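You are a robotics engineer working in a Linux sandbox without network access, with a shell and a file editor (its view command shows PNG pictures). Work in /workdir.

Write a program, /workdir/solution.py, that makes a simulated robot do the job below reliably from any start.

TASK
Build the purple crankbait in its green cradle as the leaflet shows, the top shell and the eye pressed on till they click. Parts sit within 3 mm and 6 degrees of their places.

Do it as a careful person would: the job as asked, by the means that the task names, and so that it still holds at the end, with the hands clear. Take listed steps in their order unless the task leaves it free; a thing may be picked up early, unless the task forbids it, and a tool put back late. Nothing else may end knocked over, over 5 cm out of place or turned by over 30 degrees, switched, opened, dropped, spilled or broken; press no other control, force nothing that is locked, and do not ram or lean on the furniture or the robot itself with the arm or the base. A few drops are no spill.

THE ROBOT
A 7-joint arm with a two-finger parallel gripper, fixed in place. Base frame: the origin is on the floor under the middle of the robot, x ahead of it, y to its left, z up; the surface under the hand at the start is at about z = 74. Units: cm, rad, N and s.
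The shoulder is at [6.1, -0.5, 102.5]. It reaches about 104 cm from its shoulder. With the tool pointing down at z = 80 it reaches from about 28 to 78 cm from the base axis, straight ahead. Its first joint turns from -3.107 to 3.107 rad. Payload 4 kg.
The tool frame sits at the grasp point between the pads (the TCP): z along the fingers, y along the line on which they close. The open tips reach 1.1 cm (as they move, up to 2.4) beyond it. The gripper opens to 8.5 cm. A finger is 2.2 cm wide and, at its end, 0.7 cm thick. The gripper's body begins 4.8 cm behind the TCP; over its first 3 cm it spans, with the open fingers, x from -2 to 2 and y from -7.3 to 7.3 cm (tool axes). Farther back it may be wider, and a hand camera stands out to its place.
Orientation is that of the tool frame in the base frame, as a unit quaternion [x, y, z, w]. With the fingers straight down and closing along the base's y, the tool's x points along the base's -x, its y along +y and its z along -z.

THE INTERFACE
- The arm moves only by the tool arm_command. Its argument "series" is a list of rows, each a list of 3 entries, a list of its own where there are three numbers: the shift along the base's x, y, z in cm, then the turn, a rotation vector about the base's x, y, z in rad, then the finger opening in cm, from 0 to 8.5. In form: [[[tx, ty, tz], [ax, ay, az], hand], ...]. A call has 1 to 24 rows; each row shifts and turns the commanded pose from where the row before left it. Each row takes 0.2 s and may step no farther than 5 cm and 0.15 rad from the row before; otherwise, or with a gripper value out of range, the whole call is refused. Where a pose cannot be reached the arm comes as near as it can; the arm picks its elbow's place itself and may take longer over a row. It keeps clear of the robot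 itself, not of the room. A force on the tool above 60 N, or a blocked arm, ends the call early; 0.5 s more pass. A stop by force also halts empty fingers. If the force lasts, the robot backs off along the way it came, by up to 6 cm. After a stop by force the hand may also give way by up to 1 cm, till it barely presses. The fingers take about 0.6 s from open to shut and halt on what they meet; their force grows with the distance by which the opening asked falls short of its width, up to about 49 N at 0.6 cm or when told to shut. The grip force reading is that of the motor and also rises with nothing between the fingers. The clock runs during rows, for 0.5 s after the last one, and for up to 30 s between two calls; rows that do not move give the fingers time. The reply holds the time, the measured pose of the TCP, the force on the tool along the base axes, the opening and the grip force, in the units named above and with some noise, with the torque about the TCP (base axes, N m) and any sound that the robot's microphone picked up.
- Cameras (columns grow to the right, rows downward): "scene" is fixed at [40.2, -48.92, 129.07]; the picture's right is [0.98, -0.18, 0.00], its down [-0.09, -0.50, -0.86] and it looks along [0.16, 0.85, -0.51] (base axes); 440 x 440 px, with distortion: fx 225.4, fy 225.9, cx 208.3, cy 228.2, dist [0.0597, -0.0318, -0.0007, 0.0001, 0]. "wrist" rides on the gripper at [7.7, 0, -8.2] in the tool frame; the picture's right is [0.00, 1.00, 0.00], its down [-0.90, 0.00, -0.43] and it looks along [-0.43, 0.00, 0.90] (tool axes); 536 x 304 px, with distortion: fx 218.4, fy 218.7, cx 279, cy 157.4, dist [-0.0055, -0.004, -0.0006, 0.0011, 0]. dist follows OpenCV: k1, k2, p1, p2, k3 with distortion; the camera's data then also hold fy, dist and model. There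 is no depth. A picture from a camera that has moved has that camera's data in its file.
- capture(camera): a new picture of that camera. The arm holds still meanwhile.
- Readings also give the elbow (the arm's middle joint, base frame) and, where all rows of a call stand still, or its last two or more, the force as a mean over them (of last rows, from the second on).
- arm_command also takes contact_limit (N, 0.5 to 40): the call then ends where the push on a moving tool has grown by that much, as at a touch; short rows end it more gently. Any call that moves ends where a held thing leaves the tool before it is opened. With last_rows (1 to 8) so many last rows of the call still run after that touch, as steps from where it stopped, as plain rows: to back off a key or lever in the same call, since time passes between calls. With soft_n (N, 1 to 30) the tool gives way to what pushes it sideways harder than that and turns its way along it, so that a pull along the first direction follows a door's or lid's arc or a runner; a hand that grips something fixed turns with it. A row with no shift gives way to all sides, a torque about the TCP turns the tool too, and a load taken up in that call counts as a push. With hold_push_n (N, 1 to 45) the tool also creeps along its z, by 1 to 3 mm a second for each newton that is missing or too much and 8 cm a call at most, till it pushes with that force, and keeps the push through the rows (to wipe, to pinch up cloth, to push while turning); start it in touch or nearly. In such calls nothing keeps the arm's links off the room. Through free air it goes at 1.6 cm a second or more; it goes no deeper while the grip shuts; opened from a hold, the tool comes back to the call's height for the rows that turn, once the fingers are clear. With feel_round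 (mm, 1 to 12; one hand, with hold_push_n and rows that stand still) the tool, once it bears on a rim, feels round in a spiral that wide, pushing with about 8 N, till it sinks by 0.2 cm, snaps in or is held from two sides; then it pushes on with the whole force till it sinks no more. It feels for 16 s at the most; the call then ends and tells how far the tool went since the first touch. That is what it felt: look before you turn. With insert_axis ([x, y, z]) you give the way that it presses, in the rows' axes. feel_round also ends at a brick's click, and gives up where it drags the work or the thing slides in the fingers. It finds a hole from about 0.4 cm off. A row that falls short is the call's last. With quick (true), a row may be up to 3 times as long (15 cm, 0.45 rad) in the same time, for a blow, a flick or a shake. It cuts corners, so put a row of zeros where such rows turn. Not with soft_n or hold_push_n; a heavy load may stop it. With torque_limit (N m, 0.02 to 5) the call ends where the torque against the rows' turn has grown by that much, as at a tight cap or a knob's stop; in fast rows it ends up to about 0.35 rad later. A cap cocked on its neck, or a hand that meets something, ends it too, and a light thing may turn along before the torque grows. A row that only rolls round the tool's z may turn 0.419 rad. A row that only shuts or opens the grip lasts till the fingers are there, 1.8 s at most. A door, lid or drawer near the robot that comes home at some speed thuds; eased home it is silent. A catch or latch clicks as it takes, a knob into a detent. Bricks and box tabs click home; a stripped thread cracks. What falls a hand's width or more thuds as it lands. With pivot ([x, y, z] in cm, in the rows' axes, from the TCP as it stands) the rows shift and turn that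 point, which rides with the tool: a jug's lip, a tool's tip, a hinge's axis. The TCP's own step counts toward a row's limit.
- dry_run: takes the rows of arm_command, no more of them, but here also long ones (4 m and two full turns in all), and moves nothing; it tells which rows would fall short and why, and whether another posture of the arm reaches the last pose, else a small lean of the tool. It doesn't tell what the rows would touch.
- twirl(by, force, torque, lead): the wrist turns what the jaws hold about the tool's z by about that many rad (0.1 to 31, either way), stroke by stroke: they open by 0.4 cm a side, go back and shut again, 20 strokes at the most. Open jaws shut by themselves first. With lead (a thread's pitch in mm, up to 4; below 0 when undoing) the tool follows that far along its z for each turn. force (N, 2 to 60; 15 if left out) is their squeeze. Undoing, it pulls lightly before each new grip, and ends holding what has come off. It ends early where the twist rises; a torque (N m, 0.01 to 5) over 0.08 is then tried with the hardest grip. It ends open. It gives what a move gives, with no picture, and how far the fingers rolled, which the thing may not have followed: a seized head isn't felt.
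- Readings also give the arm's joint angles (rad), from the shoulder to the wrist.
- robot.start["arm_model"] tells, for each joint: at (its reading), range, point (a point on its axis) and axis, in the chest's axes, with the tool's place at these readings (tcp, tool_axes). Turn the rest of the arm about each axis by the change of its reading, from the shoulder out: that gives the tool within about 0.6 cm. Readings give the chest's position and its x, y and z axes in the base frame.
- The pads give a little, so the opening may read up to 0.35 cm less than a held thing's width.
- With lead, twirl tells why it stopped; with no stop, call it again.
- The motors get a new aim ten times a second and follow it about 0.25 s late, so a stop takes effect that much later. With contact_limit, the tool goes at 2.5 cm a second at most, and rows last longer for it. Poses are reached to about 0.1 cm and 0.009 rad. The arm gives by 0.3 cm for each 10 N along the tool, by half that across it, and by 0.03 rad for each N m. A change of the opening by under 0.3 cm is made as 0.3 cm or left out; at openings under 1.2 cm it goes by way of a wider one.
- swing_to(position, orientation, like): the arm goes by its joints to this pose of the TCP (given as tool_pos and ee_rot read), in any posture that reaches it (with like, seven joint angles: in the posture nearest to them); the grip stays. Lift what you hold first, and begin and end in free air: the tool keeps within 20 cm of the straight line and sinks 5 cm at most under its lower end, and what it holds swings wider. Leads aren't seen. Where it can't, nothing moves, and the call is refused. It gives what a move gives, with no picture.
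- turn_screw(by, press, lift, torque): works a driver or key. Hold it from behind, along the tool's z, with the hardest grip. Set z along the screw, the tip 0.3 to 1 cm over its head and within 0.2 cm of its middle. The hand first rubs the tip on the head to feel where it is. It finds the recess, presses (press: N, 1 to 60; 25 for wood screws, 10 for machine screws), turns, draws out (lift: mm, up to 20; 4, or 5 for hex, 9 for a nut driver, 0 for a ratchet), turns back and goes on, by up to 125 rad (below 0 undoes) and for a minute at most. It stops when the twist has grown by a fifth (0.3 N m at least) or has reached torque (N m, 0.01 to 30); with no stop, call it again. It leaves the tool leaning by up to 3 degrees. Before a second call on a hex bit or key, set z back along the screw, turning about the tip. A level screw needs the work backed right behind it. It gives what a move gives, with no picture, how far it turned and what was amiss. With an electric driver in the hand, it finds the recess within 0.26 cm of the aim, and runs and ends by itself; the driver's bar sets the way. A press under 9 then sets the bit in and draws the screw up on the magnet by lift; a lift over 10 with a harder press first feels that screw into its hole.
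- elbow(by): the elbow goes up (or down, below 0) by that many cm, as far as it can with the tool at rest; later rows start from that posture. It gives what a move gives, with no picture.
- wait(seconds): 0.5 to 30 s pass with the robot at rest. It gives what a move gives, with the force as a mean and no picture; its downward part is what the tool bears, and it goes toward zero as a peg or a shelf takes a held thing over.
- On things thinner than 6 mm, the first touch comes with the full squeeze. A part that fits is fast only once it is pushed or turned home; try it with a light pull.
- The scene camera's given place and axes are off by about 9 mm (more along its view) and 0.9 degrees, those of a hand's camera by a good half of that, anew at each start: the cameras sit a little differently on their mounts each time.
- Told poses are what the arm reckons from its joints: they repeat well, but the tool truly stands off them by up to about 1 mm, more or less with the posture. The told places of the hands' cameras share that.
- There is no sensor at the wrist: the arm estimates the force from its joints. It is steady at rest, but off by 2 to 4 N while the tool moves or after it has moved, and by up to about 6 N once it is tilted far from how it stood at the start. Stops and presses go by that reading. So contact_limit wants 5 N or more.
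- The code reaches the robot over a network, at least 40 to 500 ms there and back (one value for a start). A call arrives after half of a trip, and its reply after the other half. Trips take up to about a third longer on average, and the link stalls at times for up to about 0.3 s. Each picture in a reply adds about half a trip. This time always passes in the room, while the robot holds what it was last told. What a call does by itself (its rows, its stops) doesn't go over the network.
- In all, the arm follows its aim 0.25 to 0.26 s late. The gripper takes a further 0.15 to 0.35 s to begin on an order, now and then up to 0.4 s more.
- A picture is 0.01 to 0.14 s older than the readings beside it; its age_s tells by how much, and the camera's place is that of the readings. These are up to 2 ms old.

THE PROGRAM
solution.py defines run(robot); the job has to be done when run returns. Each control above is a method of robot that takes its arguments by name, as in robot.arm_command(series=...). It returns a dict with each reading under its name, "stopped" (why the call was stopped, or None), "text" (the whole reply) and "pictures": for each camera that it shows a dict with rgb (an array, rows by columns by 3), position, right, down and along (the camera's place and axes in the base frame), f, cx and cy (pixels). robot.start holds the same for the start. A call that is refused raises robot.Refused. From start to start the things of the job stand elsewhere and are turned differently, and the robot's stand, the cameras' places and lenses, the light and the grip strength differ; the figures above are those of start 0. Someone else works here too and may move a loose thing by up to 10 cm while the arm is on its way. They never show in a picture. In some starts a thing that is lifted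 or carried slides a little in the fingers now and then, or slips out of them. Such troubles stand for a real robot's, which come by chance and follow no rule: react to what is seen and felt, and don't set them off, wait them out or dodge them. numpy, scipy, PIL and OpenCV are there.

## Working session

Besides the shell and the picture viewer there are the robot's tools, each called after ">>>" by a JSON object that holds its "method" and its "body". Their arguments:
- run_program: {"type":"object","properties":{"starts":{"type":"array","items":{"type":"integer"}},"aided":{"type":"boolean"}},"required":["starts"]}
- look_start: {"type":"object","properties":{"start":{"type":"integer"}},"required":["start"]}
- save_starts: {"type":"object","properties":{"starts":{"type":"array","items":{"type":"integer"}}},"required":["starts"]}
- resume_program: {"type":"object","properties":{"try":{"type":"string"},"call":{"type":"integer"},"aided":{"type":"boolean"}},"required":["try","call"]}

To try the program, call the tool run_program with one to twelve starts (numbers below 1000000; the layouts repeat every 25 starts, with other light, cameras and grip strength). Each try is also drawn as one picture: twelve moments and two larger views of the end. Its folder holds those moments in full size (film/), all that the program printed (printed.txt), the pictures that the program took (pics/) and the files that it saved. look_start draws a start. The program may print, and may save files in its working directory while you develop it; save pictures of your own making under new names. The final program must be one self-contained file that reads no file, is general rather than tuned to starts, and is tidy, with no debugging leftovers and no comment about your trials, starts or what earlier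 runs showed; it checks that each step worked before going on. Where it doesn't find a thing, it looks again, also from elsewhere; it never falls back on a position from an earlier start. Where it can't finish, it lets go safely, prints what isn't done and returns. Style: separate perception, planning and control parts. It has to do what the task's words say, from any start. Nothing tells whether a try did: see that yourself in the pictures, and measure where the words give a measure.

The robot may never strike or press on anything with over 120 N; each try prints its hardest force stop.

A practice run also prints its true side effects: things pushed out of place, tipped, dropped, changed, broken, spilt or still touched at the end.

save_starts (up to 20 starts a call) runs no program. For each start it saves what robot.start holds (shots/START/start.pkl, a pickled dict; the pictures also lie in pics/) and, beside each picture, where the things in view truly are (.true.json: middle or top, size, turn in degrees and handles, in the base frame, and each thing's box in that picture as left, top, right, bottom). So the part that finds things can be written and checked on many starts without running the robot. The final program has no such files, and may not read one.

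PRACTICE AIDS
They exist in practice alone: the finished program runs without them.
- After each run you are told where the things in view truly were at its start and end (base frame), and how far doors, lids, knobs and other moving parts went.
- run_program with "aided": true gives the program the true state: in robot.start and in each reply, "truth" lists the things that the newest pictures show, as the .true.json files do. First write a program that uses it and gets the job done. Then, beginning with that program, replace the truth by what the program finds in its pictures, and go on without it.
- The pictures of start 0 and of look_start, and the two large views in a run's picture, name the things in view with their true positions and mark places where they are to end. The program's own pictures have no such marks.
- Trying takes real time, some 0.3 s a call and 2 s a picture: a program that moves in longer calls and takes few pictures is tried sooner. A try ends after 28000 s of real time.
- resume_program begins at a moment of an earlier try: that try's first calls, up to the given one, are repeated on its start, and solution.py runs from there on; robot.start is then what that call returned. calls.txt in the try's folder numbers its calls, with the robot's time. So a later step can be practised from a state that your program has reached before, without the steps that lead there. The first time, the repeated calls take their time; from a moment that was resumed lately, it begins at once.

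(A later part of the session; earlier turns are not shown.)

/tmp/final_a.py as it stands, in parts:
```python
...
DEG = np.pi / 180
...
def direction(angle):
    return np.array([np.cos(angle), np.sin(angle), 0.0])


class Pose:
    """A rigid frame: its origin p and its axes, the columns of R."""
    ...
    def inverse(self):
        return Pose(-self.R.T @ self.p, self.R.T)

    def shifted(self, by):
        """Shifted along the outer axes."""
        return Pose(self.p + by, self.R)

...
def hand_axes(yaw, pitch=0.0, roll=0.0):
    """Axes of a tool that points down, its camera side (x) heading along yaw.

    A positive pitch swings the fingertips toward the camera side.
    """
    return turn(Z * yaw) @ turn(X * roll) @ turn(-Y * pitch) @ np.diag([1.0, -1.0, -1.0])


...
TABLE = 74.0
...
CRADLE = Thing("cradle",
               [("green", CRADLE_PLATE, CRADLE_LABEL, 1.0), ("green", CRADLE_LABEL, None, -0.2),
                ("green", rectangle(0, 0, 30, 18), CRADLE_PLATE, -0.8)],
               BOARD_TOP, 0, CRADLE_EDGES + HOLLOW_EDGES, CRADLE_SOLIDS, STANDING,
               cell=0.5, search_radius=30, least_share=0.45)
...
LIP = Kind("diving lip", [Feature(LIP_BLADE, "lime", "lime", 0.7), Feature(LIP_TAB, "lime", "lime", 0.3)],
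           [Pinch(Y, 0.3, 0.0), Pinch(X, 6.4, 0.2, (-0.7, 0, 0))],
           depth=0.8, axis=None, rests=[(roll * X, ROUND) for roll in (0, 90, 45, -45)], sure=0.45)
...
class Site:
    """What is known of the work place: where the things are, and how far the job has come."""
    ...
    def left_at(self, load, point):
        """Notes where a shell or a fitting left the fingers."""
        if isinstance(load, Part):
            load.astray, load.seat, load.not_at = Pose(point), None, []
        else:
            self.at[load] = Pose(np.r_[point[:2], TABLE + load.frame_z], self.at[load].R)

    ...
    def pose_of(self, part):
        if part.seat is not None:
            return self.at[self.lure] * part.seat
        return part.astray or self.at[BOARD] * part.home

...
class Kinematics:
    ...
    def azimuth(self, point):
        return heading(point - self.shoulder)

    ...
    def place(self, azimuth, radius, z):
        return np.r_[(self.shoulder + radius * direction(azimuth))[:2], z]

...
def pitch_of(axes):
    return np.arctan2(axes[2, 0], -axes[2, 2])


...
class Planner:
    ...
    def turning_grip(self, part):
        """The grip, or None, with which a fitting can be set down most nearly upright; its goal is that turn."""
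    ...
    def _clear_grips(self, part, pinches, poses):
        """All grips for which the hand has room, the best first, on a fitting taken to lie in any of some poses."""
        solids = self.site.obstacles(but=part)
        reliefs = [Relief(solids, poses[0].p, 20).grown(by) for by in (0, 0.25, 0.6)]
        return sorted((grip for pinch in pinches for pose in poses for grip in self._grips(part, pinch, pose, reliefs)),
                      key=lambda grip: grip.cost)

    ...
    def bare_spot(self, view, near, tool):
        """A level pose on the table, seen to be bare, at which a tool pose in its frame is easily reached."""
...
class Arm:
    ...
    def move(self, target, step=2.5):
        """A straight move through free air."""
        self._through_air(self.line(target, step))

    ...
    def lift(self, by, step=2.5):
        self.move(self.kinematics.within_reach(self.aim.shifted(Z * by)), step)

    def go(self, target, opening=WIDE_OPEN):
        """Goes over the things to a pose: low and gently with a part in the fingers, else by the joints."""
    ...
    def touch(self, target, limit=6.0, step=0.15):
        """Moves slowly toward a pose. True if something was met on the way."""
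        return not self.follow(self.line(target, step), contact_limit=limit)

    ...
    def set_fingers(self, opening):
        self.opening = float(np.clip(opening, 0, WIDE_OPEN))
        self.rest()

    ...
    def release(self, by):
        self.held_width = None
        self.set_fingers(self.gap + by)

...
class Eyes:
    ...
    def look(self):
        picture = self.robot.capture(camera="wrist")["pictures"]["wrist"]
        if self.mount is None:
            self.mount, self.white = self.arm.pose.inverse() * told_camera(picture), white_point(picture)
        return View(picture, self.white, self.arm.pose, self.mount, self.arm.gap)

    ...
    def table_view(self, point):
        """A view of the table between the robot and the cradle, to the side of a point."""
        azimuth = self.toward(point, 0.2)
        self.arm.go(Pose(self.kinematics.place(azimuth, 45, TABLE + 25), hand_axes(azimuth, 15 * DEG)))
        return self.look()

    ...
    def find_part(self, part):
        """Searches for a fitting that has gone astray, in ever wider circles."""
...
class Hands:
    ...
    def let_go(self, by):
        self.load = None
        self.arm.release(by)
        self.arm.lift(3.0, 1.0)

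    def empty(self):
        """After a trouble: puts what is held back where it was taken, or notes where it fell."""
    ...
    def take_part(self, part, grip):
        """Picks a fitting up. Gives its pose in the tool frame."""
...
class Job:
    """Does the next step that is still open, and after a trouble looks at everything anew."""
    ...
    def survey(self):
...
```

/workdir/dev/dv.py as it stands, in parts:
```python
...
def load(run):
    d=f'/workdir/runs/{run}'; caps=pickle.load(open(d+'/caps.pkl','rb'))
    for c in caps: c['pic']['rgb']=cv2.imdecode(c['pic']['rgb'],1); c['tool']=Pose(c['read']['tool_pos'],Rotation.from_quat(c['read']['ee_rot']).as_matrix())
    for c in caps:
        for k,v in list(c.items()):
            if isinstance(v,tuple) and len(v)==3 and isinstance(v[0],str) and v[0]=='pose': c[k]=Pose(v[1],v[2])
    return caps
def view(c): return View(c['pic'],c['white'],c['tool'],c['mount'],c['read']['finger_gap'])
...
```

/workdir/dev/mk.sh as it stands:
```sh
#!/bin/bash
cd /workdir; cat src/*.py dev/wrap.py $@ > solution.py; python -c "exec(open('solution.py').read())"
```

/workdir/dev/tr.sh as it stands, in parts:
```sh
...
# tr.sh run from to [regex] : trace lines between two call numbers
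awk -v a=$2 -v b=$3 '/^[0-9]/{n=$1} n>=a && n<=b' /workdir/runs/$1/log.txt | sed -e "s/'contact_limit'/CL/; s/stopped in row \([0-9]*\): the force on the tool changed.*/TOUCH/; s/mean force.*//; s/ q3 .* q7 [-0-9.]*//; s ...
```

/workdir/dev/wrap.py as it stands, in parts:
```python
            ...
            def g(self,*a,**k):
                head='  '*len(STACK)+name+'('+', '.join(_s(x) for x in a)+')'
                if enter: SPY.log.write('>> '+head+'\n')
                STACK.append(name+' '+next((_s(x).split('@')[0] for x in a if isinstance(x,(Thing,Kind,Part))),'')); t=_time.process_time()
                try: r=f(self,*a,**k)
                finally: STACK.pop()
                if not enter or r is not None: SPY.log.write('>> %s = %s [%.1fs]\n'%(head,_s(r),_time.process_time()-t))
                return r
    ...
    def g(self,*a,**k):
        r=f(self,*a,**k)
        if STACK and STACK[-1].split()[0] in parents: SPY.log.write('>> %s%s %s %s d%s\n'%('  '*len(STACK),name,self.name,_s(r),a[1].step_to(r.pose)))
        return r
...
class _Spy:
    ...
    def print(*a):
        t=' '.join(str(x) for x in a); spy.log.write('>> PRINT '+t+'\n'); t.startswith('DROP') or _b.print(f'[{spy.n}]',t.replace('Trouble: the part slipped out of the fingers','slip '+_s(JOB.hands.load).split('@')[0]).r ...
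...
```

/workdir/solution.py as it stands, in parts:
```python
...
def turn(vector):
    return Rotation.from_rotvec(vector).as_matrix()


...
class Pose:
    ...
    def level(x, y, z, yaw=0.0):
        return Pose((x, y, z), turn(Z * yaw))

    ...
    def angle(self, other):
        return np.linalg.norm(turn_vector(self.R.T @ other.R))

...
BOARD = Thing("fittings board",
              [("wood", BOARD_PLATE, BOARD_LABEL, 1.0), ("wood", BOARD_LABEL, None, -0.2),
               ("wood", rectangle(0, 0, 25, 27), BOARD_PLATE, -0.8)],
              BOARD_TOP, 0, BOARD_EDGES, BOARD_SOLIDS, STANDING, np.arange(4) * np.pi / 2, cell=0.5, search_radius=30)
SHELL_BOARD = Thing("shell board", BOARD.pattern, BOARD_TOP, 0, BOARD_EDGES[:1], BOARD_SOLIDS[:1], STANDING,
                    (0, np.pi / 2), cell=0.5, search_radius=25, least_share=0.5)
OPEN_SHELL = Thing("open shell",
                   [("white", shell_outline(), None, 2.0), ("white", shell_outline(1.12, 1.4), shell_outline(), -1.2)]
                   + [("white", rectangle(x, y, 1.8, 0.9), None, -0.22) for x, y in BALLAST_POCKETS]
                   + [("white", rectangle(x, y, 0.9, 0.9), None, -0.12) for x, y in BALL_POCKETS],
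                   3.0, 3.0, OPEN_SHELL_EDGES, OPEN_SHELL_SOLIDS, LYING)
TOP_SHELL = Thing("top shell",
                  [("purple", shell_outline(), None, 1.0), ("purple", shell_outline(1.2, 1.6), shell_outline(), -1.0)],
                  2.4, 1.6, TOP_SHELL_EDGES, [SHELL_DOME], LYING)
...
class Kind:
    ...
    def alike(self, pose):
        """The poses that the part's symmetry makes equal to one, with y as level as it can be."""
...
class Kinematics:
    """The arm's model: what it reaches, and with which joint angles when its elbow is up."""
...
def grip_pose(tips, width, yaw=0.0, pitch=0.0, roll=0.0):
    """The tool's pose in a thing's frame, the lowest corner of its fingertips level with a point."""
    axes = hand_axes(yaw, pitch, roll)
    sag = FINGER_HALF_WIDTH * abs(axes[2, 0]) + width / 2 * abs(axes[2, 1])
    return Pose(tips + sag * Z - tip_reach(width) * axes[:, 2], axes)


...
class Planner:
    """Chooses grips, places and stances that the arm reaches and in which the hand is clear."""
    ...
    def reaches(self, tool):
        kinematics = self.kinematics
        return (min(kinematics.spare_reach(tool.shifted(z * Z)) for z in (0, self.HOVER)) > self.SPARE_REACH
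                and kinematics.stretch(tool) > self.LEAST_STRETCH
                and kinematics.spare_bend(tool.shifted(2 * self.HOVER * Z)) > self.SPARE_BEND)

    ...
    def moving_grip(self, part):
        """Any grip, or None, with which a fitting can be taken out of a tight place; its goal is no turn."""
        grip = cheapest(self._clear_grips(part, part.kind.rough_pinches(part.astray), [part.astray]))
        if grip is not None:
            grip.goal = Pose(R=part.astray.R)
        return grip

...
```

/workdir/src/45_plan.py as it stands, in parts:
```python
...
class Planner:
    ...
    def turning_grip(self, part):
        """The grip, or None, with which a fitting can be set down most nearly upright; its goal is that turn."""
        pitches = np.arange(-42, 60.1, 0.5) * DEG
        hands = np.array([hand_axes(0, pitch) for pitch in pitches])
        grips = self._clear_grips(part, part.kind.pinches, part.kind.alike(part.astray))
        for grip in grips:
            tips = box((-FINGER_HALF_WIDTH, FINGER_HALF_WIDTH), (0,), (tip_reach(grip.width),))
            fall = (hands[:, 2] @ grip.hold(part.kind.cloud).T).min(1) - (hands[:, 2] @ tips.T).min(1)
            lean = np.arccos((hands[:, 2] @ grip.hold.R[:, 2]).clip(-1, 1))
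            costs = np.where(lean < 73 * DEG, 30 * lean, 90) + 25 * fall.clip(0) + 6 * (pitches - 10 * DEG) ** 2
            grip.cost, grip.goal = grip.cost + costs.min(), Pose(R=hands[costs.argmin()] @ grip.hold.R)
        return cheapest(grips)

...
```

```bash
cd /workdir && for r in 026_start19 027_start24; do echo == $r; n=$(grep -n "turn_part(diving lip" runs/$r/log.txt | head -1 | cut -d: -f1); sed -n "$n,\$p" runs/$r/log.txt | sed -e "s/'contact_limit'/CL/; s/stopped in row \([0-9]*\): the force on the tool changed.*/TOUCH/; s/mean force.*//; s/ q3 .* q7 [-0-9.]*//; s/arm_c t[0-9.]* //; s/'//g; s/  */ /g; s/\[0\.[0-9]s\]//; s/^>> //" | grep -v "capture\|swing" | head -$([ $r = 026_start19 ] && echo 62 || echo 32) | cut -c1-190; done
```

```text
== 026_start19
turn_part(diving lip@[ 48.16 -53.36 75.28] y65 p0 r90, Grip(c16.4 d0 [-0.7 1.8 0.06] y-90 p-70 r0 w6.40 s7.70 hold [-0.7 -1.8 -0.06] y90 p70 r-180))
474 {d: [0.0, 0.0, 4.18], g: 8.5} p[47.94, -53.43, 87.07] F[0.1, -0.1, 0.7] gap 8.53/0.0 
478 {d: [-0.07, -0.04, -4.89], g: 7.7} p[47.8, -54.07, 82.1] F[-0.7, 0.2, 0.4] gap 7.72/0.0 
479 {d: [0.03, 0.01, -1.81], g: 7.7} p[47.93, -54.06, 80.27] F[-0.4, 0.6, 0.6] gap 7.72/0.1 
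480 {d: [-0.0, 0.01, 0.0], g: 7.7} p[47.92, -54.05, 80.37] F[-0.7, 0.1, 0.3] gap 7.72/0.1 
481 {CL: 6.0, d: [0.0, 0.01, -3.22], g: 7.7} p[47.91, -54.02, 76.97] F[0.4, 0.5, 2.2] gap 7.72/0.0 
482 {d: [0.0, 0.0, 0.0], g: 5.19} p[47.96, -54.07, 77.26] F[0.5, 1.2, 5.0] gap 6.4/50.5 
483 {d: [0.0, 0.0, 1.5], g: 5.19} p[47.86, -54.01, 78.5] F[0.7, 0.5, 0.5] gap 6.4/51.2 
take_part(diving lip@[ 48.16 -53.36 75.28] y65 p0 r90, Grip(c16.4 d0 [-0.7 1.8 0.06] y-90 p-70 r0 w6.40 s7.70 hold [-0.7 -1.8 -0.06] y90 p70 r-180)) = [0.63 0.7 1.57] y90 p-0 r110 
bare_spot(., [ 47.86 -54.01 78.5 ] y155 p-20 r180, [-1.67 0.7 2.24] y0 p60 r-180) = [ 34.18 -36.36 74. ] y-142 p0 r0 
484 {d: [0.0, 0.0, 4.94], g: 5.19} p[47.89, -54.0, 83.48] F[-0.8, -0.3, 0.0] gap 6.4/50.7 
485 {d: [-11.97, 18.12, 0.0], g: 5.19} p[35.97, -35.9, 83.5] F[-1.8, -1.1, 0.4] gap 6.4/51.0 
486 {d: [-0.01, 0.0, -3.26], g: 5.19} p[35.93, -35.94, 80.18] F[-1.8, -0.8, 0.4] gap 6.4/50.7 
487 {d: [0.0, 0.01, -1.99], g: 5.19} p[35.95, -35.87, 78.21] F[-1.2, 0.0, -1.2] gap 6.4/50.9 
488 {CL: 6.0, d: [-0.0, -0.01, -2.99], g: 5.19} p[35.99, -35.87, 76.37] F[-2.2, -0.1, 0.8] gap 6.4/50.6 TOUCH
489 {d: [0.0, 0.0, 0.0], g: 7.7} p[35.99, -35.87, 76.37] F[-2.0, -0.2, 0.4] gap 7.75/0.0 
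490 {d: [0.0, 0.0, 3.0], g: 7.7} p[35.92, -35.89, 79.39] F[-1.4, 0.5, 0.6] gap 7.75/0.1 
seat_fitting(diving lip@[ 34.18 -36.36 76. ] y0 p0 r0)
found_in_seat(diving lip@[ 34.18 -36.36 76. ] y0 p0 r0)
find_part(diving lip@[ 34.18 -36.36 76. ] y0 p0 r0)
491 {d: [0.0, -0.0, 7.62], g: 7.7} p[35.86, -35.92, 86.98] F[-1.8, 0.2, -0.4] gap 7.75/0.0 
493 {d: [-0.03, 0.02, -4.2], g: 8.5} p[34.17, -36.34, 82.79] F[0.2, -0.2, 1.8] gap 8.53/0.0 
495 {d: [0.0, -0.01, 0.0], g: 8.5} p[34.11, -36.38, 82.74] F[0.7, 0.5, -0.3] gap 8.53/0.1 
497 {d: [0.02, 0.0, 0.02], g: 8.5} p[34.12, -36.37, 82.78] F[0.0, -0.1, 1.0] gap 8.53/0.0 
_sightings(diving lip@[ 34.18 -36.36 76. ] y0 p0 r0, ., [ 34.18 -36.36 76. ], 3.50, 0.20) = S(0.77 [ 32.77 -37.28 74.15] y129 p0 r90) S(0.70 [ 32.77 -37.28 74.11] y129 p-1 r91) S(0.61 [ 32.6
found_in_seat(diving lip@[ 34.18 -36.36 76. ] y0 p0 r0) = False [3.2s]
seating_grip(diving lip@[ 32.77 -37.28 74.15] y129 p0 r90, [-8.39 -3.39 0. ] y-135 p0 r0) = None 
turning_grip(diving lip@[ 32.77 -37.28 74.15] y129 p0 r90) = Grip(c11.3 d0 [-0.7 1.85 0.38] y-90 p50 r180 w6.40 s7.70 hold [-0.7 1.85 0.38] y-90 p50 r180) 
turn_part(diving lip@[ 32.77 -37.28 74.15] y129 p0 r90, Grip(c11.3 d0 [-0.7 1.85 0.38] y-90 p50 r180 w6.40 s7.70 hold [-0.7 1.85 0.38] y-90 p50 r180))
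499 {d: [0.0, 0.0, 4.2], g: 8.5} p[34.17, -36.36, 87.02] F[-0.9, 0.5, 0.5] gap 8.53/0.0 
503 {d: [-0.0, -0.03, -5.96], g: 7.7} p[33.52, -37.6, 80.99] F[-0.6, -0.7, 0.2] gap 7.72/0.1 
504 {d: [-0.0, 0.0, -1.8], g: 7.7} p[33.51, -37.62, 79.23] F[-0.2, 0.5, 0.5] gap 7.72/0.0 
505 {d: [-0.0, 0.01, -0.01], g: 7.7} p[33.5, -37.61, 79.19] F[-1.1, 0.3, 0.5] gap 7.72/0.0 
506 {CL: 6.0, d: [0.0, 0.01, -3.2], g: 7.7} p[33.51, -37.56, 75.89] F[-1.0, 0.4, 0.2] gap 7.72/0.1 
507 {d: [0.0, 0.0, 0.0], g: 5.19} p[33.6, -37.48, 76.28] F[-0.9, 3.7, 7.9] gap 5.28/1.8 
508 {d: [0.0, 0.0, 0.0], g: 7.7} p[33.61, -37.47, 76.3] F[-0.3, 0.7, 0.8] gap 7.72/0.0 
509 {d: [0.0, 0.0, 3.0], g: 7.7} p[33.42, -37.59, 78.93] F[-0.3, 0.1, 0.4] gap 7.72/0.0 
PRINT Trouble: the fingers shut to 5.28 cm on a part 6.40 cm wide
survey()
find(top shell, [ 72.73 -29.03 75.53])
510 {d: [0.0, 0.0, 8.01], g: 7.7} p[33.48, -37.6, 86.99] F[-1.1, 0.6, 0.5] gap 7.72/0.1 
512 {d: [0.0, 0.0, 0.0], g: 8.5} p[64.47, -25.48, 101.0] F[-0.1, 0.4, 0.4] gap 8.53/0.0 
fit top shell Fit(0.97 264 [ 72.77 -29.09 75.47] y-129 p0 r2) d[ 0.02 0.07 -0.06 0.01 -0.01 -0. ]
fit top shell Fit(0.93 518 [ 72.76 -29.01 75.83] y-129 p-0 r2) d[-0.05 -0.05 0.36 -0.01 0.01 0. ]
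find(open shell, [ 49.19 -43.46 77.13])
fit open shell Fit(1.00 289 [ 49.19 -43.48 77.16] y-135 p-0 r-2) d[ 0.01 0.02 0.03 -0.03 0.01 -0. ]
fit open shell Fit(1.00 578 [ 49.19 -43.48 77.19] y-135 p-0 r-2) d[-0. 0. 0.02 -0. -0. -0. ]
find(fittings board, [ 29.06 -63.45 73.95])
fit fittings board Fit(1.00 209 [ 28.96 -63.43 73.86] y-127 p-0 r-0) d[ 0.04 -0.1 -0.09 -0. -0. -0. ]
fit fittings board Fit(0.99 409 [ 28.98 -63.46 73.89] y-127 p-0 r-0) d[ 0.02 0.03 0.03 -0. -0. 0. ]
_bears_fittings(., [ 28.98 -63.46 73.89] y-127 p-0 r-0) = True 
seat_fitting(diving lip@[ 32.77 -37.28 74.15] y129 p0 r90)
found_in_seat(diving lip@[ 32.77 -37.28 74.15] y129 p0 r90)
find_part(diving lip@[ 32.77 -37.28 74.15] y129 p0 r90)
525 {d: [-0.04, 0.03, -4.23], g: 8.5} p[32.72, -37.25, 82.74] F[-0.6, 0.1, 1.1] gap 8.53/0.2 
527 {d: [0.01, -0.01, 0.02], g: 8.5} p[32.71, -37.25, 82.71] F[0.3, -0.5, 0.6] gap 8.53/0.1 
529 {d: [0.02, -0.01, 0.02], g: 8.5} p[32.72, -37.27, 82.79] F[-0.2, 0.4, 1.0] gap 8.53/0.0 
_sightings(diving lip@[ 32.77 -37.28 74.15] y129 p0 r90, ., [ 32.77 -37.28 74.15], 3.50, 0.20) = . 
531 {d: [0.0, 0.0, 4.2], g: 8.5} p[32.75, -37.22, 87.0] F[-0.1, 0.3, 0.3] gap 8.53/0.1 
_sightings(diving lip@[ 32.77 -37.28 74.15] y129 p0 r90, ., [ 32.77 -37.28 74. ], 19, 0.30) = S(0.73 [ 37.59 -32.33 74.15] y121 p0 r90) S(0.67 [ 37.6 -32.35 74.25] y121 p-0 r91) S(0.64 [ 37.
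537 {d: [-0.01, -0.0, -4.24], g: 8.5} p[37.61, -32.32, 82.77] F[0.2, 0.2, 0.6] gap 8.53/0.0 
539 {d: [-0.0, -0.0, 0.01], g: 8.5} p[37.62, -32.34, 82.75] F[-0.6, -0.2, 0.8] gap 8.53/0.1 
== 027_start24
turn_part(diving lip@[ 68.85 -12.79 75.46] y-4 p0 r90, Grip(c11.3 d0 [-0.7 1.85 0.38] y-90 p50 r-180 w6.40 s7.70 hold [-0.7 1.85 0.38] y-90 p50 r-180))
637 {d: [0.0, -0.0, 3.5], g: 8.5} p[69.45, -9.48, 86.97] F[-0.5, -0.2, -1.2] gap 8.51/0.0 
641 {d: [-0.04, -0.0, -4.71], g: 7.7} p[68.12, -13.15, 82.31] F[-0.4, 0.1, -0.1] gap 7.73/0.1 
642 {d: [0.0, 0.01, -1.8], g: 7.7} p[68.1, -13.12, 80.46] F[-1.2, -0.1, -0.9] gap 7.73/0.1 
643 {CL: 6.0, d: [0.01, -0.0, -3.19], g: 7.7} p[68.14, -13.13, 77.41] F[-0.3, -0.3, -0.6] gap 7.73/0.1 
644 {d: [0.0, 0.0, 0.0], g: 5.19} p[68.14, -13.13, 77.43] F[-0.1, -0.5, 0.0] gap 6.39/50.1 
645 {d: [0.0, -0.0, 1.5], g: 5.19} p[68.12, -13.13, 78.99] F[-1.1, 0.2, -0.2] gap 6.39/50.5 
take_part(diving lip@[ 68.85 -12.79 75.46] y-4 p0 r90, Grip(c11.3 d0 [-0.7 1.85 0.38] y-90 p50 r-180 w6.40 s7.70 hold [-0.7 1.85 0.38] y-90 p50 r-180)) = [ 0.96 -0.7 1.74] y-90 p0 r-130 
bare_spot(., [ 68.12 -13.13 78.99] y-94 p-40 r-180, [-1.95 -0.7 2.39] y-0 p50 r180) = [ 56.66 -28.23 74. ] y-12 p0 r0 
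646 {d: [0.0, -0.0, 4.64], g: 5.19} p[68.07, -13.16, 83.64] F[-1.2, 0.8, -1.2] gap 6.39/49.9 
647 {d: [-13.51, -15.37, -0.03], g: 5.19} p[54.62, -28.47, 83.66] F[-0.9, 2.2, -2.9] gap 6.39/49.6 
648 {d: [-0.0, -0.01, -3.15], g: 5.19} p[54.64, -28.43, 80.41] F[-1.6, 1.4, -3.6] gap 6.39/50.5 
649 {d: [-0.01, -0.02, -2.01], g: 5.19} p[54.59, -28.51, 78.41] F[-0.9, 1.5, -2.1] gap 6.39/50.4 
650 {CL: 6.0, d: [0.0, 0.0, -3.01], g: 5.19} p[54.63, -28.54, 76.36] F[-0.7, 0.8, -1.2] gap 6.39/50.2 TOUCH
651 {d: [0.0, 0.0, 0.0], g: 7.69} p[54.63, -28.53, 76.37] F[-0.9, 0.7, -2.6] gap 7.73/0.1 
652 {d: [0.0, 0.0, 3.0], g: 7.69} p[54.57, -28.53, 79.32] F[-2.3, 1.1, -2.3] gap 7.73/0.0 
seat_fitting(diving lip@[ 56.66 -28.23 76. ] y0 p0 r0)
found_in_seat(diving lip@[ 56.66 -28.23 76. ] y0 p0 r0)
find_part(diving lip@[ 56.66 -28.23 76. ] y0 p0 r0)
653 {d: [-0.0, 0.0, 7.65], g: 7.69} p[54.57, -28.57, 87.0] F[-0.5, 0.9, -2.3] gap 7.73/0.0 
655 {d: [0.02, -0.05, -4.19], g: 8.5} p[56.67, -28.29, 82.82] F[-0.4, 0.4, -0.8] gap 8.51/0.1 
657 {d: [-0.0, 0.02, -0.0], g: 8.5} p[56.78, -28.3, 82.88] F[-1.0, 1.6, -1.2] gap 8.51/0.2 
659 {d: [-0.03, 0.02, -0.02], g: 8.5} p[56.71, -28.24, 82.84] F[-1.5, -0.3, -1.9] gap 8.51/0.1 
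_sightings(diving lip@[ 56.66 -28.23 76. ] y0 p0 r0, ., [ 56.66 -28.23 76. ], 4.50, 0.20) = S(0.71 [ 56.84 -28.25 76. ] y78 p0 r0) S(0.66 [ 56.86 -28.24 76.08] y78 p0 r-1) S(0.52 [ 56.92 -27
found_in_seat(diving lip@[ 56.66 -28.23 76. ] y0 p0 r0) = False [4.8s]
seating_grip(diving lip@[ 56.84 -28.25 76. ] y78 p0 r0, [-8.39 -3.39 0. ] y-135 p0 r0) = Grip(c0.1 d0 [0. 0. 2.4] y-180 p0 r180 w0.30 s1.60 hold [0. 0. 2.4] y-180 p0 r180) 
661 {d: [0.0, 0.0, 4.19], g: 8.5} p[56.69, -28.29, 87.1] F[-0.1, -0.4, -1.2] gap 8.51/0.0 
663 {d: [-0.01, 0.01, -3.61], g: 1.6} p[56.81, -28.24, 83.41] F[-1.2, -0.3, -0.5] gap 1.56/0.1 
664 {d: [0.01, -0.0, -1.8], g: 1.6} p[56.83, -28.26, 81.61] F[0.4, -0.9, -1.5] gap 1.56/0.1 
665 {CL: 6.0, d: [0.0, 0.0, -3.2], g: 1.6} p[56.83, -28.25, 78.25] F[0.5, -1.0, -1.8] gap 1.56/0.1 
666 {d: [0.0, 0.0, 0.0], g: 0.0} p[56.84, -28.25, 78.29] F[0.6, -1.0, -1.7] gap 0.28/45.5 
667 {d: [0.0, 0.0, 1.5], g: 0.0} p[56.85, -28.26, 79.86] F[-0.4, -0.4, -1.9] gap 0.28/45.9 
```

```bash
cd /workdir && cat dev/o_turn.py; sed -n 335,400p runs/037_start115/calls.txt | tr '\n' ';'; python - <<'E'
import pickle
c=pickle.load(open('/workdir/runs/035_start100/caps.pkl','rb'))
print([t for k in c for t in k['truth'] or [] if 'lip' in t['name']][3])
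E
cat src/40_kin.py | sed -n 1,45p
```

```text
def _build(self):
    self.survey()
    site,hands,arm,planner,eyes=self.site,self.hands,self.arm,self.planner,self.eyes
    site.face_z=77.2
    eye=site.parts[-1]; eye.astray=site.pose_of(eye)
    results={}; n=0; last=None
    k=arm.kinematics; az=k.azimuth(site.at[CRADLE].p)+0.33
    for step in range(75):
      try:
        hands.empty()
        eyes.find_part(eye); eye.failed_grips=[]
        tilt=round(np.arccos(eye.astray.R[2,2].clip(-1,1))/DEG)
        if last: results.setdefault(last,[]).append(tilt); last=None
        if n>=len(SETS): break
        grips=[g for g in planner._clear_grips(eye,EYE.pinches,EYE.alike(eye.astray))]
        steep=[g for g in grips if pitch_of((eye.astray*g.tool).R)>64*DEG]
        if tilt>150 and steep:
            grip=steep[0]; off,bite,p=SETS[n]; n+=1
            pose=eye.astray*grip.tool*grip.hold; axes=(eye.astray*grip.tool).R
            tool=Pose(pose((0,0,.12))+axes@[off,0,bite-2.4],axes)
            grip.tool,grip.hold=eye.astray.inverse()*tool,tool.inverse()*pose
            grip.goal=Pose(R=hand_axes(0,p*DEG)@grip.hold.R)
            try: hands.turn_part(eye,grip); last=SETS[n-1]
            except Trouble as e: results.setdefault(SETS[n-1],[]).append(str(e)[9:16])
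        else:
            hands.take_part(eye,grips[0])
            arm.go(Pose(k.place(az,48,TABLE+5),hand_axes(az,0.5))); hands.let_go(1); site.left_at(eye,k.place(az,49,TABLE))
      except Trouble as e: print(str(e)[9:25])
    print(results)
SETS=[(.9,.25,-42),(.9,.25,-20),(.78,.2,-20)]*7
Job.build=_build
Site.undone=lambda self:['x']
335 500.3 s arm_command;336 506.3 s swing_to;337 507.2 s arm_command;338 507.3 s capture;339 508.6 s arm_command;340 508.7 s capture;341 510.2 s arm_command;342 510.3 s capture;343 515.0 s arm_command;344 518.7 s swing_to;345 518.7 s capture;346 524.4 s swing_to;347 525.9 s arm_command;348 526.8 s arm_command;349 531.8 s arm_command;350 533.3 s arm_command;351 534.7 s arm_command;352 535.9 s arm_command;353 540.2 s arm_command;354 541.2 s arm_command;355 542.0 s arm_command;356 545.6 s arm_command;357 547.2 s arm_command;358 548.3 s arm_command;359 549.7 s arm_command;360 553.1 s swing_to;361 554.1 s arm_command;362 554.1 s capture;363 558.1 s arm_command;364 558.2 s capture;365 562.2 s arm_command;366 562.2 s capture;367 569.1 s arm_command;368 573.4 s swing_to;369 573.5 s capture;370 575.9 s swing_to;371 577.1 s arm_command;372 578.0 s arm_command;373 579.0 s arm_command;374 579.9 s arm_command;375 580.9 s arm_command;376 581.9 s arm_command;377 582.8 s arm_command;378 587.8 s arm_command;379 589.3 s arm_command;380 590.7 s arm_command;381 592.1 s arm_command;382 595.2 s arm_command;383 596.2 s arm_command;384 596.9 s arm_command;385 600.6 s arm_command;386 602.2 s arm_command;387 603.3 s arm_command;388 604.7 s arm_command;389 608.6 s swing_to;390 610.1 s arm_command;391 610.1 s capture;392 614.1 s arm_command;393 614.2 s capture;394 618.2 s arm_command;395 618.2 s capture;396 624.0 s arm_command;397 628.5 s swing_to;398 628.5 s capture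;399 631.6 s swing_to;400 632.8 s arm_command;{'name': 'diving lip', 'centre': [73.2, -14.9, 77.2], 'size': [6.4, 0.3, 4.0], 'yaw': -4.0, 'tilt': 0, 'foot_top_z': [75.2, 79.2]}
# ======================================================================================
# Planning
# ======================================================================================

class Kinematics:
    """The arm's model: what it reaches, and with which joint angles when its elbow is up."""

    def __init__(self, start):
        model = start["arm_model"]
        chest = Pose(start["chest position"], np.array(start["chest axes"]).T)
        self.at, self.limits = np.array(model["at"]), np.array(model["range"])
        self.points, self.axes = chest(model["point"]), unit(np.array(model["axis"]) @ chest.R.T)
        self.tool = chest * Pose(model["tcp"], np.array(model["tool_axes"]).T)
        self.shoulder = np.r_[self.points[0, :2], self.points[1, 2]]
        self.upper, self.fore = np.linalg.norm(self.points[[3, 5]] - self.points[[1, 3]], axis=1)
        self.hand = np.linalg.norm(self.tool.p - self.points[5])

    def azimuth(self, point):
        return heading(point - self.shoulder)

    def radius(self, point):
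        return np.linalg.norm((point - self.shoulder)[:2])

    def place(self, azimuth, radius, z):
        return np.r_[(self.shoulder + radius * direction(azimuth))[:2], z]

    def stretch(self, pose):
        """How far the wrist is from the shoulder."""
        return np.linalg.norm(pose.p - self.hand * pose.R[:, 2] - self.shoulder)

    def spare_reach(self, pose):
        return self.upper + self.fore - self.stretch(pose)

    def spare_bend(self, pose):
        """How much farther the wrist could bend at a pose, with the elbow up."""
        stretch, along = self.stretch(pose), unit(pose.p - self.hand * pose.R[:, 2] - self.shoulder)
        cosine = min(1, (self.fore ** 2 + stretch ** 2 - self.upper ** 2) / (2 * self.fore * stretch))
        forearm = cosine * along - np.sqrt(1 - cosine ** 2) * unit(Z - along[2] * along)
        return self.limits[5, 1] - np.arccos(np.clip(forearm @ pose.R[:, 2], -1, 1))

    def within_reach(self, pose):
        """A pose, drawn toward the shoulder as far as the arm's reach requires."""
        inward = -direction(self.azimuth(pose.p))
        for _ in range(300):
            if self.spare_reach(pose) > 0.5:
```

```bash
cd /workdir && cat > dev/o_lip.py <<'E'

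def _lip():
    JOB.eyes.look()
    t=[t for t in SPY.truth or [] if 'lip' in t['name']]
    return t[0] if t else None
def _build(self):
    self.survey()
    site,hands,arm,planner,eyes=self.site,self.hands,self.arm,self.planner,self.eyes
    site.face_z=77.2
    lip=site.parts[-2]; lip.astray=site.pose_of(lip); n=0
    k=arm.kinematics; az=k.azimuth(site.at[CRADLE].p)-0.3
    table=eyes.table_view(lip.astray.p)
    for step in range(60):
      try:
        hands.empty()
        if n>=len(SETS): break
        eyes.find_part(lip); lip.failed_grips=[]
        if abs(lip.astray.R[2,1])>0.5:
            grip=planner.turning_grip(lip); bias,mode=SETS[n]; n+=1
            pick=pitch_of((lip.astray*grip.tool).R)/DEG
            hold=hands.take_part(lip,grip); a=_lip()
            tool=grip.goal*hold.inverse(); p=pitch_of(tool.R)
            grip.goal=Pose(R=hand_axes(0,p+bias*DEG)@hold.R)
            lying=grip.goal.shifted(-Z*grip.goal(LIP.cloud)[:,2].min())
            goal=planner.bare_spot(table,arm.pose,lying*hold.inverse())*lying
            tool=goal*hold.inverse()
            arm.go(tool.shifted(4*Z)); arm.move(tool.shifted(2*Z)); b=_lip()
            arm.touch(tool.shifted(-1*Z)); c=_lip(); dz=arm.pose.p[2]-tool.p[2]; dp=pitch_of(arm.pose.R)/DEG-p/DEG
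            if mode==1:
                arm.held_width=None; arm.set_fingers(arm.gap-0.05); arm.set_fingers(arm.gap+0.3)
            hands.load=None; arm.release(1.3 if mode==0 else 1.0); d=_lip(); arm.lift(3,1.0); e=_lip()
            site.left_at(lip,goal.p)
            out=direction(tool.yaw)
            print('b%d m%d p%.0f/%.0f dz%.2f dp%.1f tilt'%(bias,mode,pick,p/DEG,dz,dp),[x and x['tilt'] for x in (a,b,c,d,e)],e and '%.1f'%((np.array(e['centre'])-goal.p)@out),'\n')
        else:
            hands.take_part(lip,planner._clear_grips(lip,LIP.pinches[:1],[lip.astray])[0])
            arm.go(Pose(k.place(az,42,TABLE+6),hand_axes(az+0.3*n,0,0.5))); hands.let_go(5); site.left_at(lip,k.place(az,42,TABLE))
      except Trouble as e: print(str(e)[4:40])
SETS=[(b,m) for m in (0,1) for b in (0,3,-3,0,6,-6)]
Job.build=_build
Site.undone=lambda self:['x']
E
grep -n "def hand_axes" -A8 src/*.py; grep -n "def tip_reach" -A4 src/*.py; dev/mk.sh dev/o_lip.py
```

```text
src/10_geometry.py:104:def hand_axes(yaw, pitch=0.0, roll=0.0):
src/10_geometry.py-105-    """Axes of a tool that points down, its camera side (x) heading along yaw.
src/10_geometry.py-106-
src/10_geometry.py-107-    A positive pitch swings the fingertips toward the camera side.
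src/10_geometry.py-108-    """
src/10_geometry.py-109-    return turn(Z * yaw) @ turn(X * roll) @ turn(-Y * pitch) @ np.diag([1.0, -1.0, -1.0])
src/10_geometry.py-110-
src/10_geometry.py-111-
src/10_geometry.py-112-def rectangle(x, y, length, width, radius=0.0):
src/20_shapes.py:152:def tip_reach(gap):
src/20_shapes.py-153-    """How far the fingertips stand out beyond the tool's origin at an opening."""
src/20_shapes.py-154-    return np.interp(gap, [1.2, 2, 3, 4, 5, 6, 7, 8.5], [2.4, 2.38, 2.32, 2.22, 2.07, 1.87, 1.61, 1.06])
src/20_shapes.py-155-
src/20_shapes.py-156-
```

>>> {"method": "run_program", "body": {"starts": [115], "aided": true}}

```text
start 115: the program ran to its end; ended at 771 s after 432 calls; force stops 0; side effects: none; picture: runs/038_start115/film.png
truly, at the start (base frame, cm): lure cradle middle [57.8, -10.0, 75.2], turned -105.0 degrees; open lure shell middle [61.2, 28.6, 76.5], turned -89.0 degrees; rattle ball middle [52.4, -31.4, 76.5], turned -6.0 degrees; rattle ball middle [51.9, -36.3, 76.5], turned -6.0 degrees; lead ballast middle [64.5, -32.6, 76.7], turned -6.0 degrees; lead ballast middle [64.0, -37.6, 76.7], turned -6.0 degrees; brass swivel middle [57.9, -31.9, 76.5], turned -6.0 degrees; brass swivel middle [57.4, -36.9, 76.5], turned -6.0 degrees; brass swivel middle [56.8, -41.9, 76.5], turned -6.0 degrees; diving lip middle [64.5, -44.2, 77.2], turned -6.0 degrees; top lure shell middle [69.8, 23.7, 76.5], turned -98.0 degrees; shell board middle [69.4, 23.7, 75.3], turned -99.0 degrees
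truly, at the end (base frame, cm): lure cradle middle [57.8, -10.0, 75.2], turned -105.0 degrees; open lure shell middle [61.2, 28.6, 76.5], turned -89.0 degrees; rattle ball middle [52.4, -31.4, 76.5], turned -6.0 degrees; brass swivel middle [56.8, -41.9, 76.5], turned -6.0 degrees; diving lip middle [38.5, -34.2, 74.1], turned 158.0 degrees; crankbait eye middle [53.1, -45.5, 76.3], turned -96.0 degrees; fittings board middle [58.9, -38.1, 75.2], turned -96.0 degrees
[52] part slipped out of the fingers; [94] b0 m0 p-20/60 dz0.06 dp-0.1 tilt [90, 170, 170, 90, 90] 1.6 
; [122] b3 m0 p-20/60 dz0.14 dp2.9 tilt [90, 173, 173, 90, 90] 1.8 
; [152] b-3 m0 p-20/60 dz0.18 dp-3.1 tilt [90, 13, 13, 90, 90] 1.4 
; [184] b0 m0 p-20/60 dz0.07 dp-0.0 tilt [90, 10, 10, 90, 90] 1.6 
; [212] b6 m0 p-20/60 dz0.09 dp6.1 tilt [90, 4, 4, 90, 90] -1.9 
; [239] b-6 m0 p-20/60 dz0.09 dp-5.8 tilt [90, 164, 164, 90, 90] 1.3 
; [269] b0 m1 p-20/60 dz0.10 dp0.3 tilt [90, 170, 170, 90, 90] 1.6 
; [303] b3 m1 p-20/60 dz0.11 dp3.0 tilt [90, 173, 173, 90, 90] 1.8 
; [334] b-3 m1 p-20/60 dz0.12 dp-2.8 tilt [90, 167, 167, 90, 90] 1.5 
; [366] b0 m1 p-20/60 dz0.15 dp0.0 tilt [90, 170, 170, 90, 90] 1.6 
; [400] b6 m1 p-20/60 dz0.09 dp6.1 tilt [90, 176, 176, 90, 90] -1.8 
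; [431] b-6 m1 p-20/60 dz0.09 dp-6.1 tilt [90, 16, 16, 90, 90] 1.3 
; [432] Not done: x.;
```

```bash
cd /workdir && python - <<'E'
import re
s=open('dev/o_lip.py').read()
s=s.replace("grip=planner.turning_grip(lip); bias,mode=SETS[n]; n+=1",
"""want,bias,mode=SETS[n]; n+=1
            gs=[g for g in planner._clear_grips(lip,LIP.pinches,LIP.alike(lip.astray)) if abs(pitch_of((lip.astray*g.tool).R)/DEG-want)<1 and (hand_axes(0,(want-90*np.sign(want))*DEG)@g.hold.R)[2,2]>0.9]
            if not gs:
                print('no',want); hands.take_part(lip,planner.moving_grip(lip)); arm.go(Pose(k.place(az,44,TABLE+3),hand_axes(az,0))); hands.let_go(1.5); site.left_at(lip,k.place(az,44,TABLE)); continue
            grip=gs[0]; grip.goal=Pose(R=hand_axes(0,(want-90*np.sign(want))*DEG)@grip.hold.R)""")
s=s.replace("goal=planner.bare_spot(table,arm.pose,lying*hold.inverse())*lying",
"goal=min((Pose.level(*k.place(az,44,TABLE),az+y)*lying for y in (1.57,-1.57)),key=lambda g:(g*hold.inverse()).angle(arm.pose))")
s=s.replace("hand_axes(az+0.3*n,0,0.5)","hand_axes(az,0,0.5)").replace("az,42,","az,44,")
s=re.sub(r"SETS=.*","SETS=[(w,0,0) for w in (-40,48,56,66)]*4",s)
open('dev/o_lip.py','w').write(s)
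E
dev/mk.sh dev/o_lip.py; cat > /tmp/r.py <<'E'
exec(open('/workdir/solution.py').read())
import pickle,glob
st=pickle.load(open(sorted(glob.glob('/workdir/shots/*/start.pkl'))[0],'rb'))
k=Kinematics(st); P=Planner(k,Site())
for r in range(30,78,4):
    row=[]
    for y in range(0,181,15):
        ok=[p for p in [*range(-40,61,4),66] if P.reaches(grip_pose(k.place(0,r,TABLE),6.4,y*DEG,p*DEG))]
        row.append('%3d..%2d'%(min(ok),max(ok)) if ok else '   -   ')
    print(r,' '.join(row))
E
python /tmp/r.py
```

```text
30 -40..-8 -40..-8 -40..-8 -40..-8 -40..66 -40..66 -40..66  16..66  12..66   8..66   8..66   8..66   8..66
34 -40.. 0 -40.. 0 -40.. 0 -40.. 0 -40..66 -40..66 -40..66 -40..66  -4..66   0..66   0..66   0..60   0..60
38 -40.. 8 -40.. 8 -40.. 8 -40..12 -40..66 -40..66 -40..66 -40..66 -40..66 -12..66  -8..56  -8..52  -8..52
42 -40..16 -40..16 -40..16 -40..24 -40..66 -40..66 -40..66 -40..66 -40..66 -24..60 -16..52 -16..48 -16..48
46 -40..20 -40..24 -40..28 -40..66 -40..66 -40..66 -40..66 -40..66 -40..60 -40..52 -28..44 -24..40 -20..40
50 -36..28 -36..32 -40..40 -40..66 -40..66 -40..66 -40..66 -40..66 -40..56 -40..44 -40..40 -32..36 -28..36
54 -28..40 -28..40 -32..66 -40..66 -40..66 -40..66 -40..66 -40..66 -40..48 -40..40 -40..32 -40..28 -40..28
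58 -24..52 -24..66 -28..66 -32..66 -40..66 -40..66 -40..66 -40..60 -40..40 -40..32 -40..28 -40..24 -40..24
62 -16..66 -16..66 -20..66 -24..66 -32..66 -40..66 -40..66 -40..48 -40..32 -40..24 -40..20 -40..16 -40..16
66  -8..66  -8..66 -12..66 -12..66 -20..66 -32..66 -40..60 -40..32 -40..20 -40..12 -40..12 -40.. 8 -40.. 8
70  -4..66  -4..66  -4..66  -4..66  -4..66 -12..66 -36..36 -40..12 -40.. 4 -40.. 4 -40.. 4 -40.. 4 -40.. 4
74   4..66   4..66   4..66   8..66   8..66  16..56    -    -40..-16 -40..-8 -40..-8 -40..-4 -40..-4 -40..-4
```

>>> {"method": "run_program", "body": {"starts": [115], "aided": true}}

```text
start 115: the program ran to its end; ended at 1425 s after 718 calls; force stops 0; side effects: none; picture: runs/039_start115/film.png
truly, at the start (base frame, cm): lure cradle middle [57.8, -10.0, 75.2], turned -105.0 degrees; open lure shell middle [61.2, 28.6, 76.5], turned -89.0 degrees; rattle ball middle [52.4, -31.4, 76.5], turned -6.0 degrees; rattle ball middle [51.9, -36.3, 76.5], turned -6.0 degrees; lead ballast middle [64.5, -32.6, 76.7], turned -6.0 degrees; lead ballast middle [64.0, -37.6, 76.7], turned -6.0 degrees; brass swivel middle [57.9, -31.9, 76.5], turned -6.0 degrees; brass swivel middle [57.4, -36.9, 76.5], turned -6.0 degrees; brass swivel middle [56.8, -41.9, 76.5], turned -6.0 degrees; diving lip middle [64.5, -44.2, 77.2], turned -6.0 degrees; top lure shell middle [69.8, 23.7, 76.5], turned -98.0 degrees; shell board middle [69.4, 23.7, 75.3], turned -99.0 degrees
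truly, at the end (base frame, cm): lure cradle middle [57.8, -10.0, 75.2], turned -105.0 degrees; open lure shell middle [61.2, 28.6, 76.5], turned -89.0 degrees; rattle ball middle [52.4, -31.4, 76.5], turned -6.0 degrees; diving lip middle [45.5, -21.1, 74.1], turned 152.0 degrees; fittings board middle [58.9, -38.1, 75.2], turned -96.0 degrees; crankbait leaflet middle [84.7, -19.8, 87.3], turned -85.0 degrees
[79] b0 m0 p-40/50 dz0.50 dp0.2 tilt [90, 0, 0, 0, 0] 0.1 
; [129] b0 m0 p48/-42 dz0.10 dp0.0 tilt [90, 0, 0, 1, 0] -0.2 
; [178] b0 m0 p56/-34 dz0.06 dp0.1 tilt [90, 1, 1, 0, 0] -0.2 
; [208] no 66; [251] b0 m0 p-40/50 dz0.35 dp-0.2 tilt [90, 0, 0, 2, 1] 0.3 
; [300] b0 m0 p48/-42 dz0.06 dp0.1 tilt [90, 0, 0, 0, 0] -0.1 
; [351] b0 m0 p56/-34 dz0.13 dp-0.0 tilt [90, 0, 0, 0, 0] -0.3 
; [380] no 66; [428] b0 m0 p-40/50 dz0.03 dp0.1 tilt [90, 0, 0, 0, 0] 0.1 
; [481] b0 m0 p48/-42 dz0.07 dp-0.0 tilt [90, 0, 0, 1, 1] -0.2 
; [533] b0 m0 p56/-34 dz0.11 dp0.1 tilt [90, 0, 0, 1, 0] -0.3 
; [562] no 66; [604] b0 m0 p-40/50 dz0.56 dp-0.0 tilt [90, 1, 1, 0, 0] 0.1 
; [652] b0 m0 p48/-42 dz0.10 dp0.0 tilt [90, 0, 0, 0, 0] -0.2 
; [695] part slipped out of the fingers; [705] no 66; [718] Not done: x.;
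```

```bash
cd /workdir && cat dev/dv.py | head -30; cat > dev/t18.py <<'E'
exec(open('/workdir/dev/dv.py').read())
import glob
st=pickle.load(open(sorted(glob.glob('/workdir/shots/*/start.pkl'))[0],'rb'))
k=Kinematics(st); S=Site(); P=Planner(k,S)
caps=load('038_start115'); c=caps[-1]
for t in (CRADLE,BOARD,OPEN_SHELL,TOP_SHELL,SHELL_BOARD): S.at[t]=c[t.name]
lip=S.parts[-2]
tab=view([c for c in caps if c['tag']==''][0])
def one(x,y,yaw,verbose=False):
    lip.astray=Pose((x,y,74.15),turn(Z*yaw*DEG)@turn(X*90*DEG))
    g=P.turning_grip(lip)
    if g is None: return 'none'
    tool=g.goal*g.hold.inverse()
    return '%.0f/%.0f l%.0f c%.0f'%(pitch_of((lip.astray*g.tool).R)/DEG,pitch_of(tool.R)/DEG,np.arccos(g.goal.R[2,2].clip(-1,1))/DEG,g.cost)
print(one(40.5,-19.3,-171),one(38.5,-34.2,158),one(26.8,-37.8,126))
for r in (32,36,40,44):
    print(r,[one(*k.place(-0.5,r,74)[:2],y) for y in range(0,180,20)])
E
cat src/*.py > solution.py; python dev/t18.py
```

```text
import os
import glob,pickle,json,sys
for _f in sorted(glob.glob('/workdir/src/*.py')): exec(compile(open(_f).read(),_f,'exec'))
np.set_printoptions(suppress=True,precision=3,linewidth=170)
def show(p): return '%s yaw %.2f pitch %.2f roll %.2f'%(np.round(p.p,3),p.yaw/DEG,np.arcsin(p.R[2,0])/DEG,np.arcsin(p.R[2,1])/DEG)
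def draw(view,items,sc=3,mask=True):
    im=view.rgb.clip(0,255).astype(np.uint8).copy()
    if mask: im[view.clear==0,2]=np.minimum(im[view.clear==0,2].astype(int)+50,255)
    im=cv2.resize(im,None,fx=sc,fy=sc,interpolation=cv2.INTER_CUBIC)
    for edges,pose in items:
        for e in edges:
            for u in view.project(pose(e.seen_from(pose.inverse()(view.camera.p))[0])):
                cv2.circle(im,tuple(np.round(((u.clip(-999,999)+.5)*sc-.5)*8).astype(int).tolist()),8,(255,0,0),-1,cv2.LINE_AA,3)
    return np.ascontiguousarray(im[...,::-1])
def load(run):
    d=f'/workdir/runs/{run}'; caps=pickle.load(open(d+'/caps.pkl','rb'))
    for c in caps: c['pic']['rgb']=cv2.imdecode(c['pic']['rgb'],1); c['tool']=Pose(c['read']['tool_pos'],Rotation.from_quat(c['read']['ee_rot']).as_matrix())
    for c in caps:
        for k,v in list(c.items()):
            if isinstance(v,tuple) and len(v)==3 and isinstance(v[0],str) and v[0]=='pose': c[k]=Pose(v[1],v[2])
    return caps
def view(c): return View(c['pic'],c['white'],c['tool'],c['mount'],c['read']['finger_gap'])
MOUNT0=Pose((7.7, 0, -8.2), turn(-Y * 25.5 * DEG) @ turn(Z * np.pi / 2))
def mkview(c,e=np.zeros(6),w=np.ones(3)): return View(c['pic'],w,c['tool'],MOUNT0.nudged(np.array(e)),c['read']['finger_gap'])
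-20/60 l10 c16 -20/60 l10 c16 -20/60 l10 c16
32 ['-20/60 l10 c16', '-20/60 l10 c16', '-20/60 l10 c16', '-20/60 l10 c16', '-20/60 l10 c16', '-20/60 l10 c16', '-20/60 l10 c16', '-20/60 l10 c16', '-20/60 l10 c16']
36 ['-20/60 l10 c16', '-20/60 l10 c16', '-20/60 l10 c16', '-20/60 l10 c16', '-20/60 l10 c16', '-20/60 l10 c16', '-20/60 l10 c16', '-20/60 l10 c16', '-20/60 l10 c16']
40 ['-20/60 l10 c16', '-20/60 l10 c16', '-20/60 l10 c16', '-20/60 l10 c16', '-20/60 l10 c16', '-20/60 l10 c16', '-20/60 l10 c16', '-20/60 l10 c16', '-20/60 l10 c16']
44 ['-16/60 l14 c18', 'none', '-20/60 l10 c16', '-20/60 l10 c16', '-20/60 l10 c16', '-20/60 l10 c16', '-20/60 l10 c16', '-20/60 l10 c16', '-20/60 l10 c16']
```

```bash
cd /workdir && cat dev/ed.py; python - <<'E'
exec(open('/workdir/dev/ed.py').read())
s=open('src/45_plan.py').read()
a="""        grips = self._clear_grips(part, part.kind.pinches, part.kind.alike(part.astray))
        for grip in grips:"""
b="""        grips = self._clear_grips(part, part.kind.pinches, part.kind.alike(part.astray))
        topples = (2 if part.kind is LIP else 73) * DEG
        for grip in grips:"""
assert a in s
s=s.replace(a,b).replace("np.where(lean < 73 * DEG, 30 * lean, 90)","np.where(lean < topples, 30 * lean, 90)")
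open('src/45_plan.py','w').write(s)
E
sed -i "s/'%.0f\/%.0f l%.0f c%.0f'%(/'d%d %.0f\/%.0f l%.0f c%.0f'%(g.doubts,/; s/for r in (32,36,40,44)/for r in (28,32,36,40)/" dev/t18.py; python dev/t18.py
```

```text
def sub(path, old, new):
    s=open('/workdir/'+path).read(); assert s.count(old)==1,(path,old,s.count(old)); open('/workdir/'+path,'w').write(s.replace(old,new))
d1 -40/50 l0 c36 d1 -40/50 l0 c36 d1 -40/50 l0 c36
28 ['d1 -40/50 l0 c36', 'd1 -40/50 l0 c36', 'd1 -40/50 l0 c36', 'd1 -40/50 l0 c36', 'd1 -40/50 l0 c36', 'd1 -40/50 l0 c36', 'd1 -40/50 l0 c36', 'd1 -40/50 l0 c36', 'd1 -40/50 l0 c36']
32 ['d1 -40/50 l0 c36', 'd1 -40/50 l0 c36', 'd1 -40/50 l0 c36', 'd1 -40/50 l0 c36', 'd1 -40/50 l0 c36', 'd1 -32/58 l0 c37', 'd1 -40/50 l0 c36', 'd1 -40/50 l0 c36', 'd1 -40/50 l0 c36']
36 ['d1 -40/50 l0 c36', 'd1 -40/50 l0 c36', 'd1 -40/50 l0 c36', 'd1 -32/58 l0 c37', 'd1 -32/58 l0 c37', 'd1 -32/58 l0 c37', 'd1 -32/58 l0 c37', 'd1 -40/50 l0 c36', 'd1 -40/50 l0 c36']
40 ['d1 -40/50 l0 c36', 'd1 -32/58 l0 c37', 'd1 -32/58 l0 c37', 'd1 -32/58 l0 c37', 'd1 -28/60 l2 c38', 'd1 -28/60 l2 c38', 'd1 -40/50 l0 c36', 'd1 -40/50 l0 c36', 'd1 -40/50 l0 c36']
```

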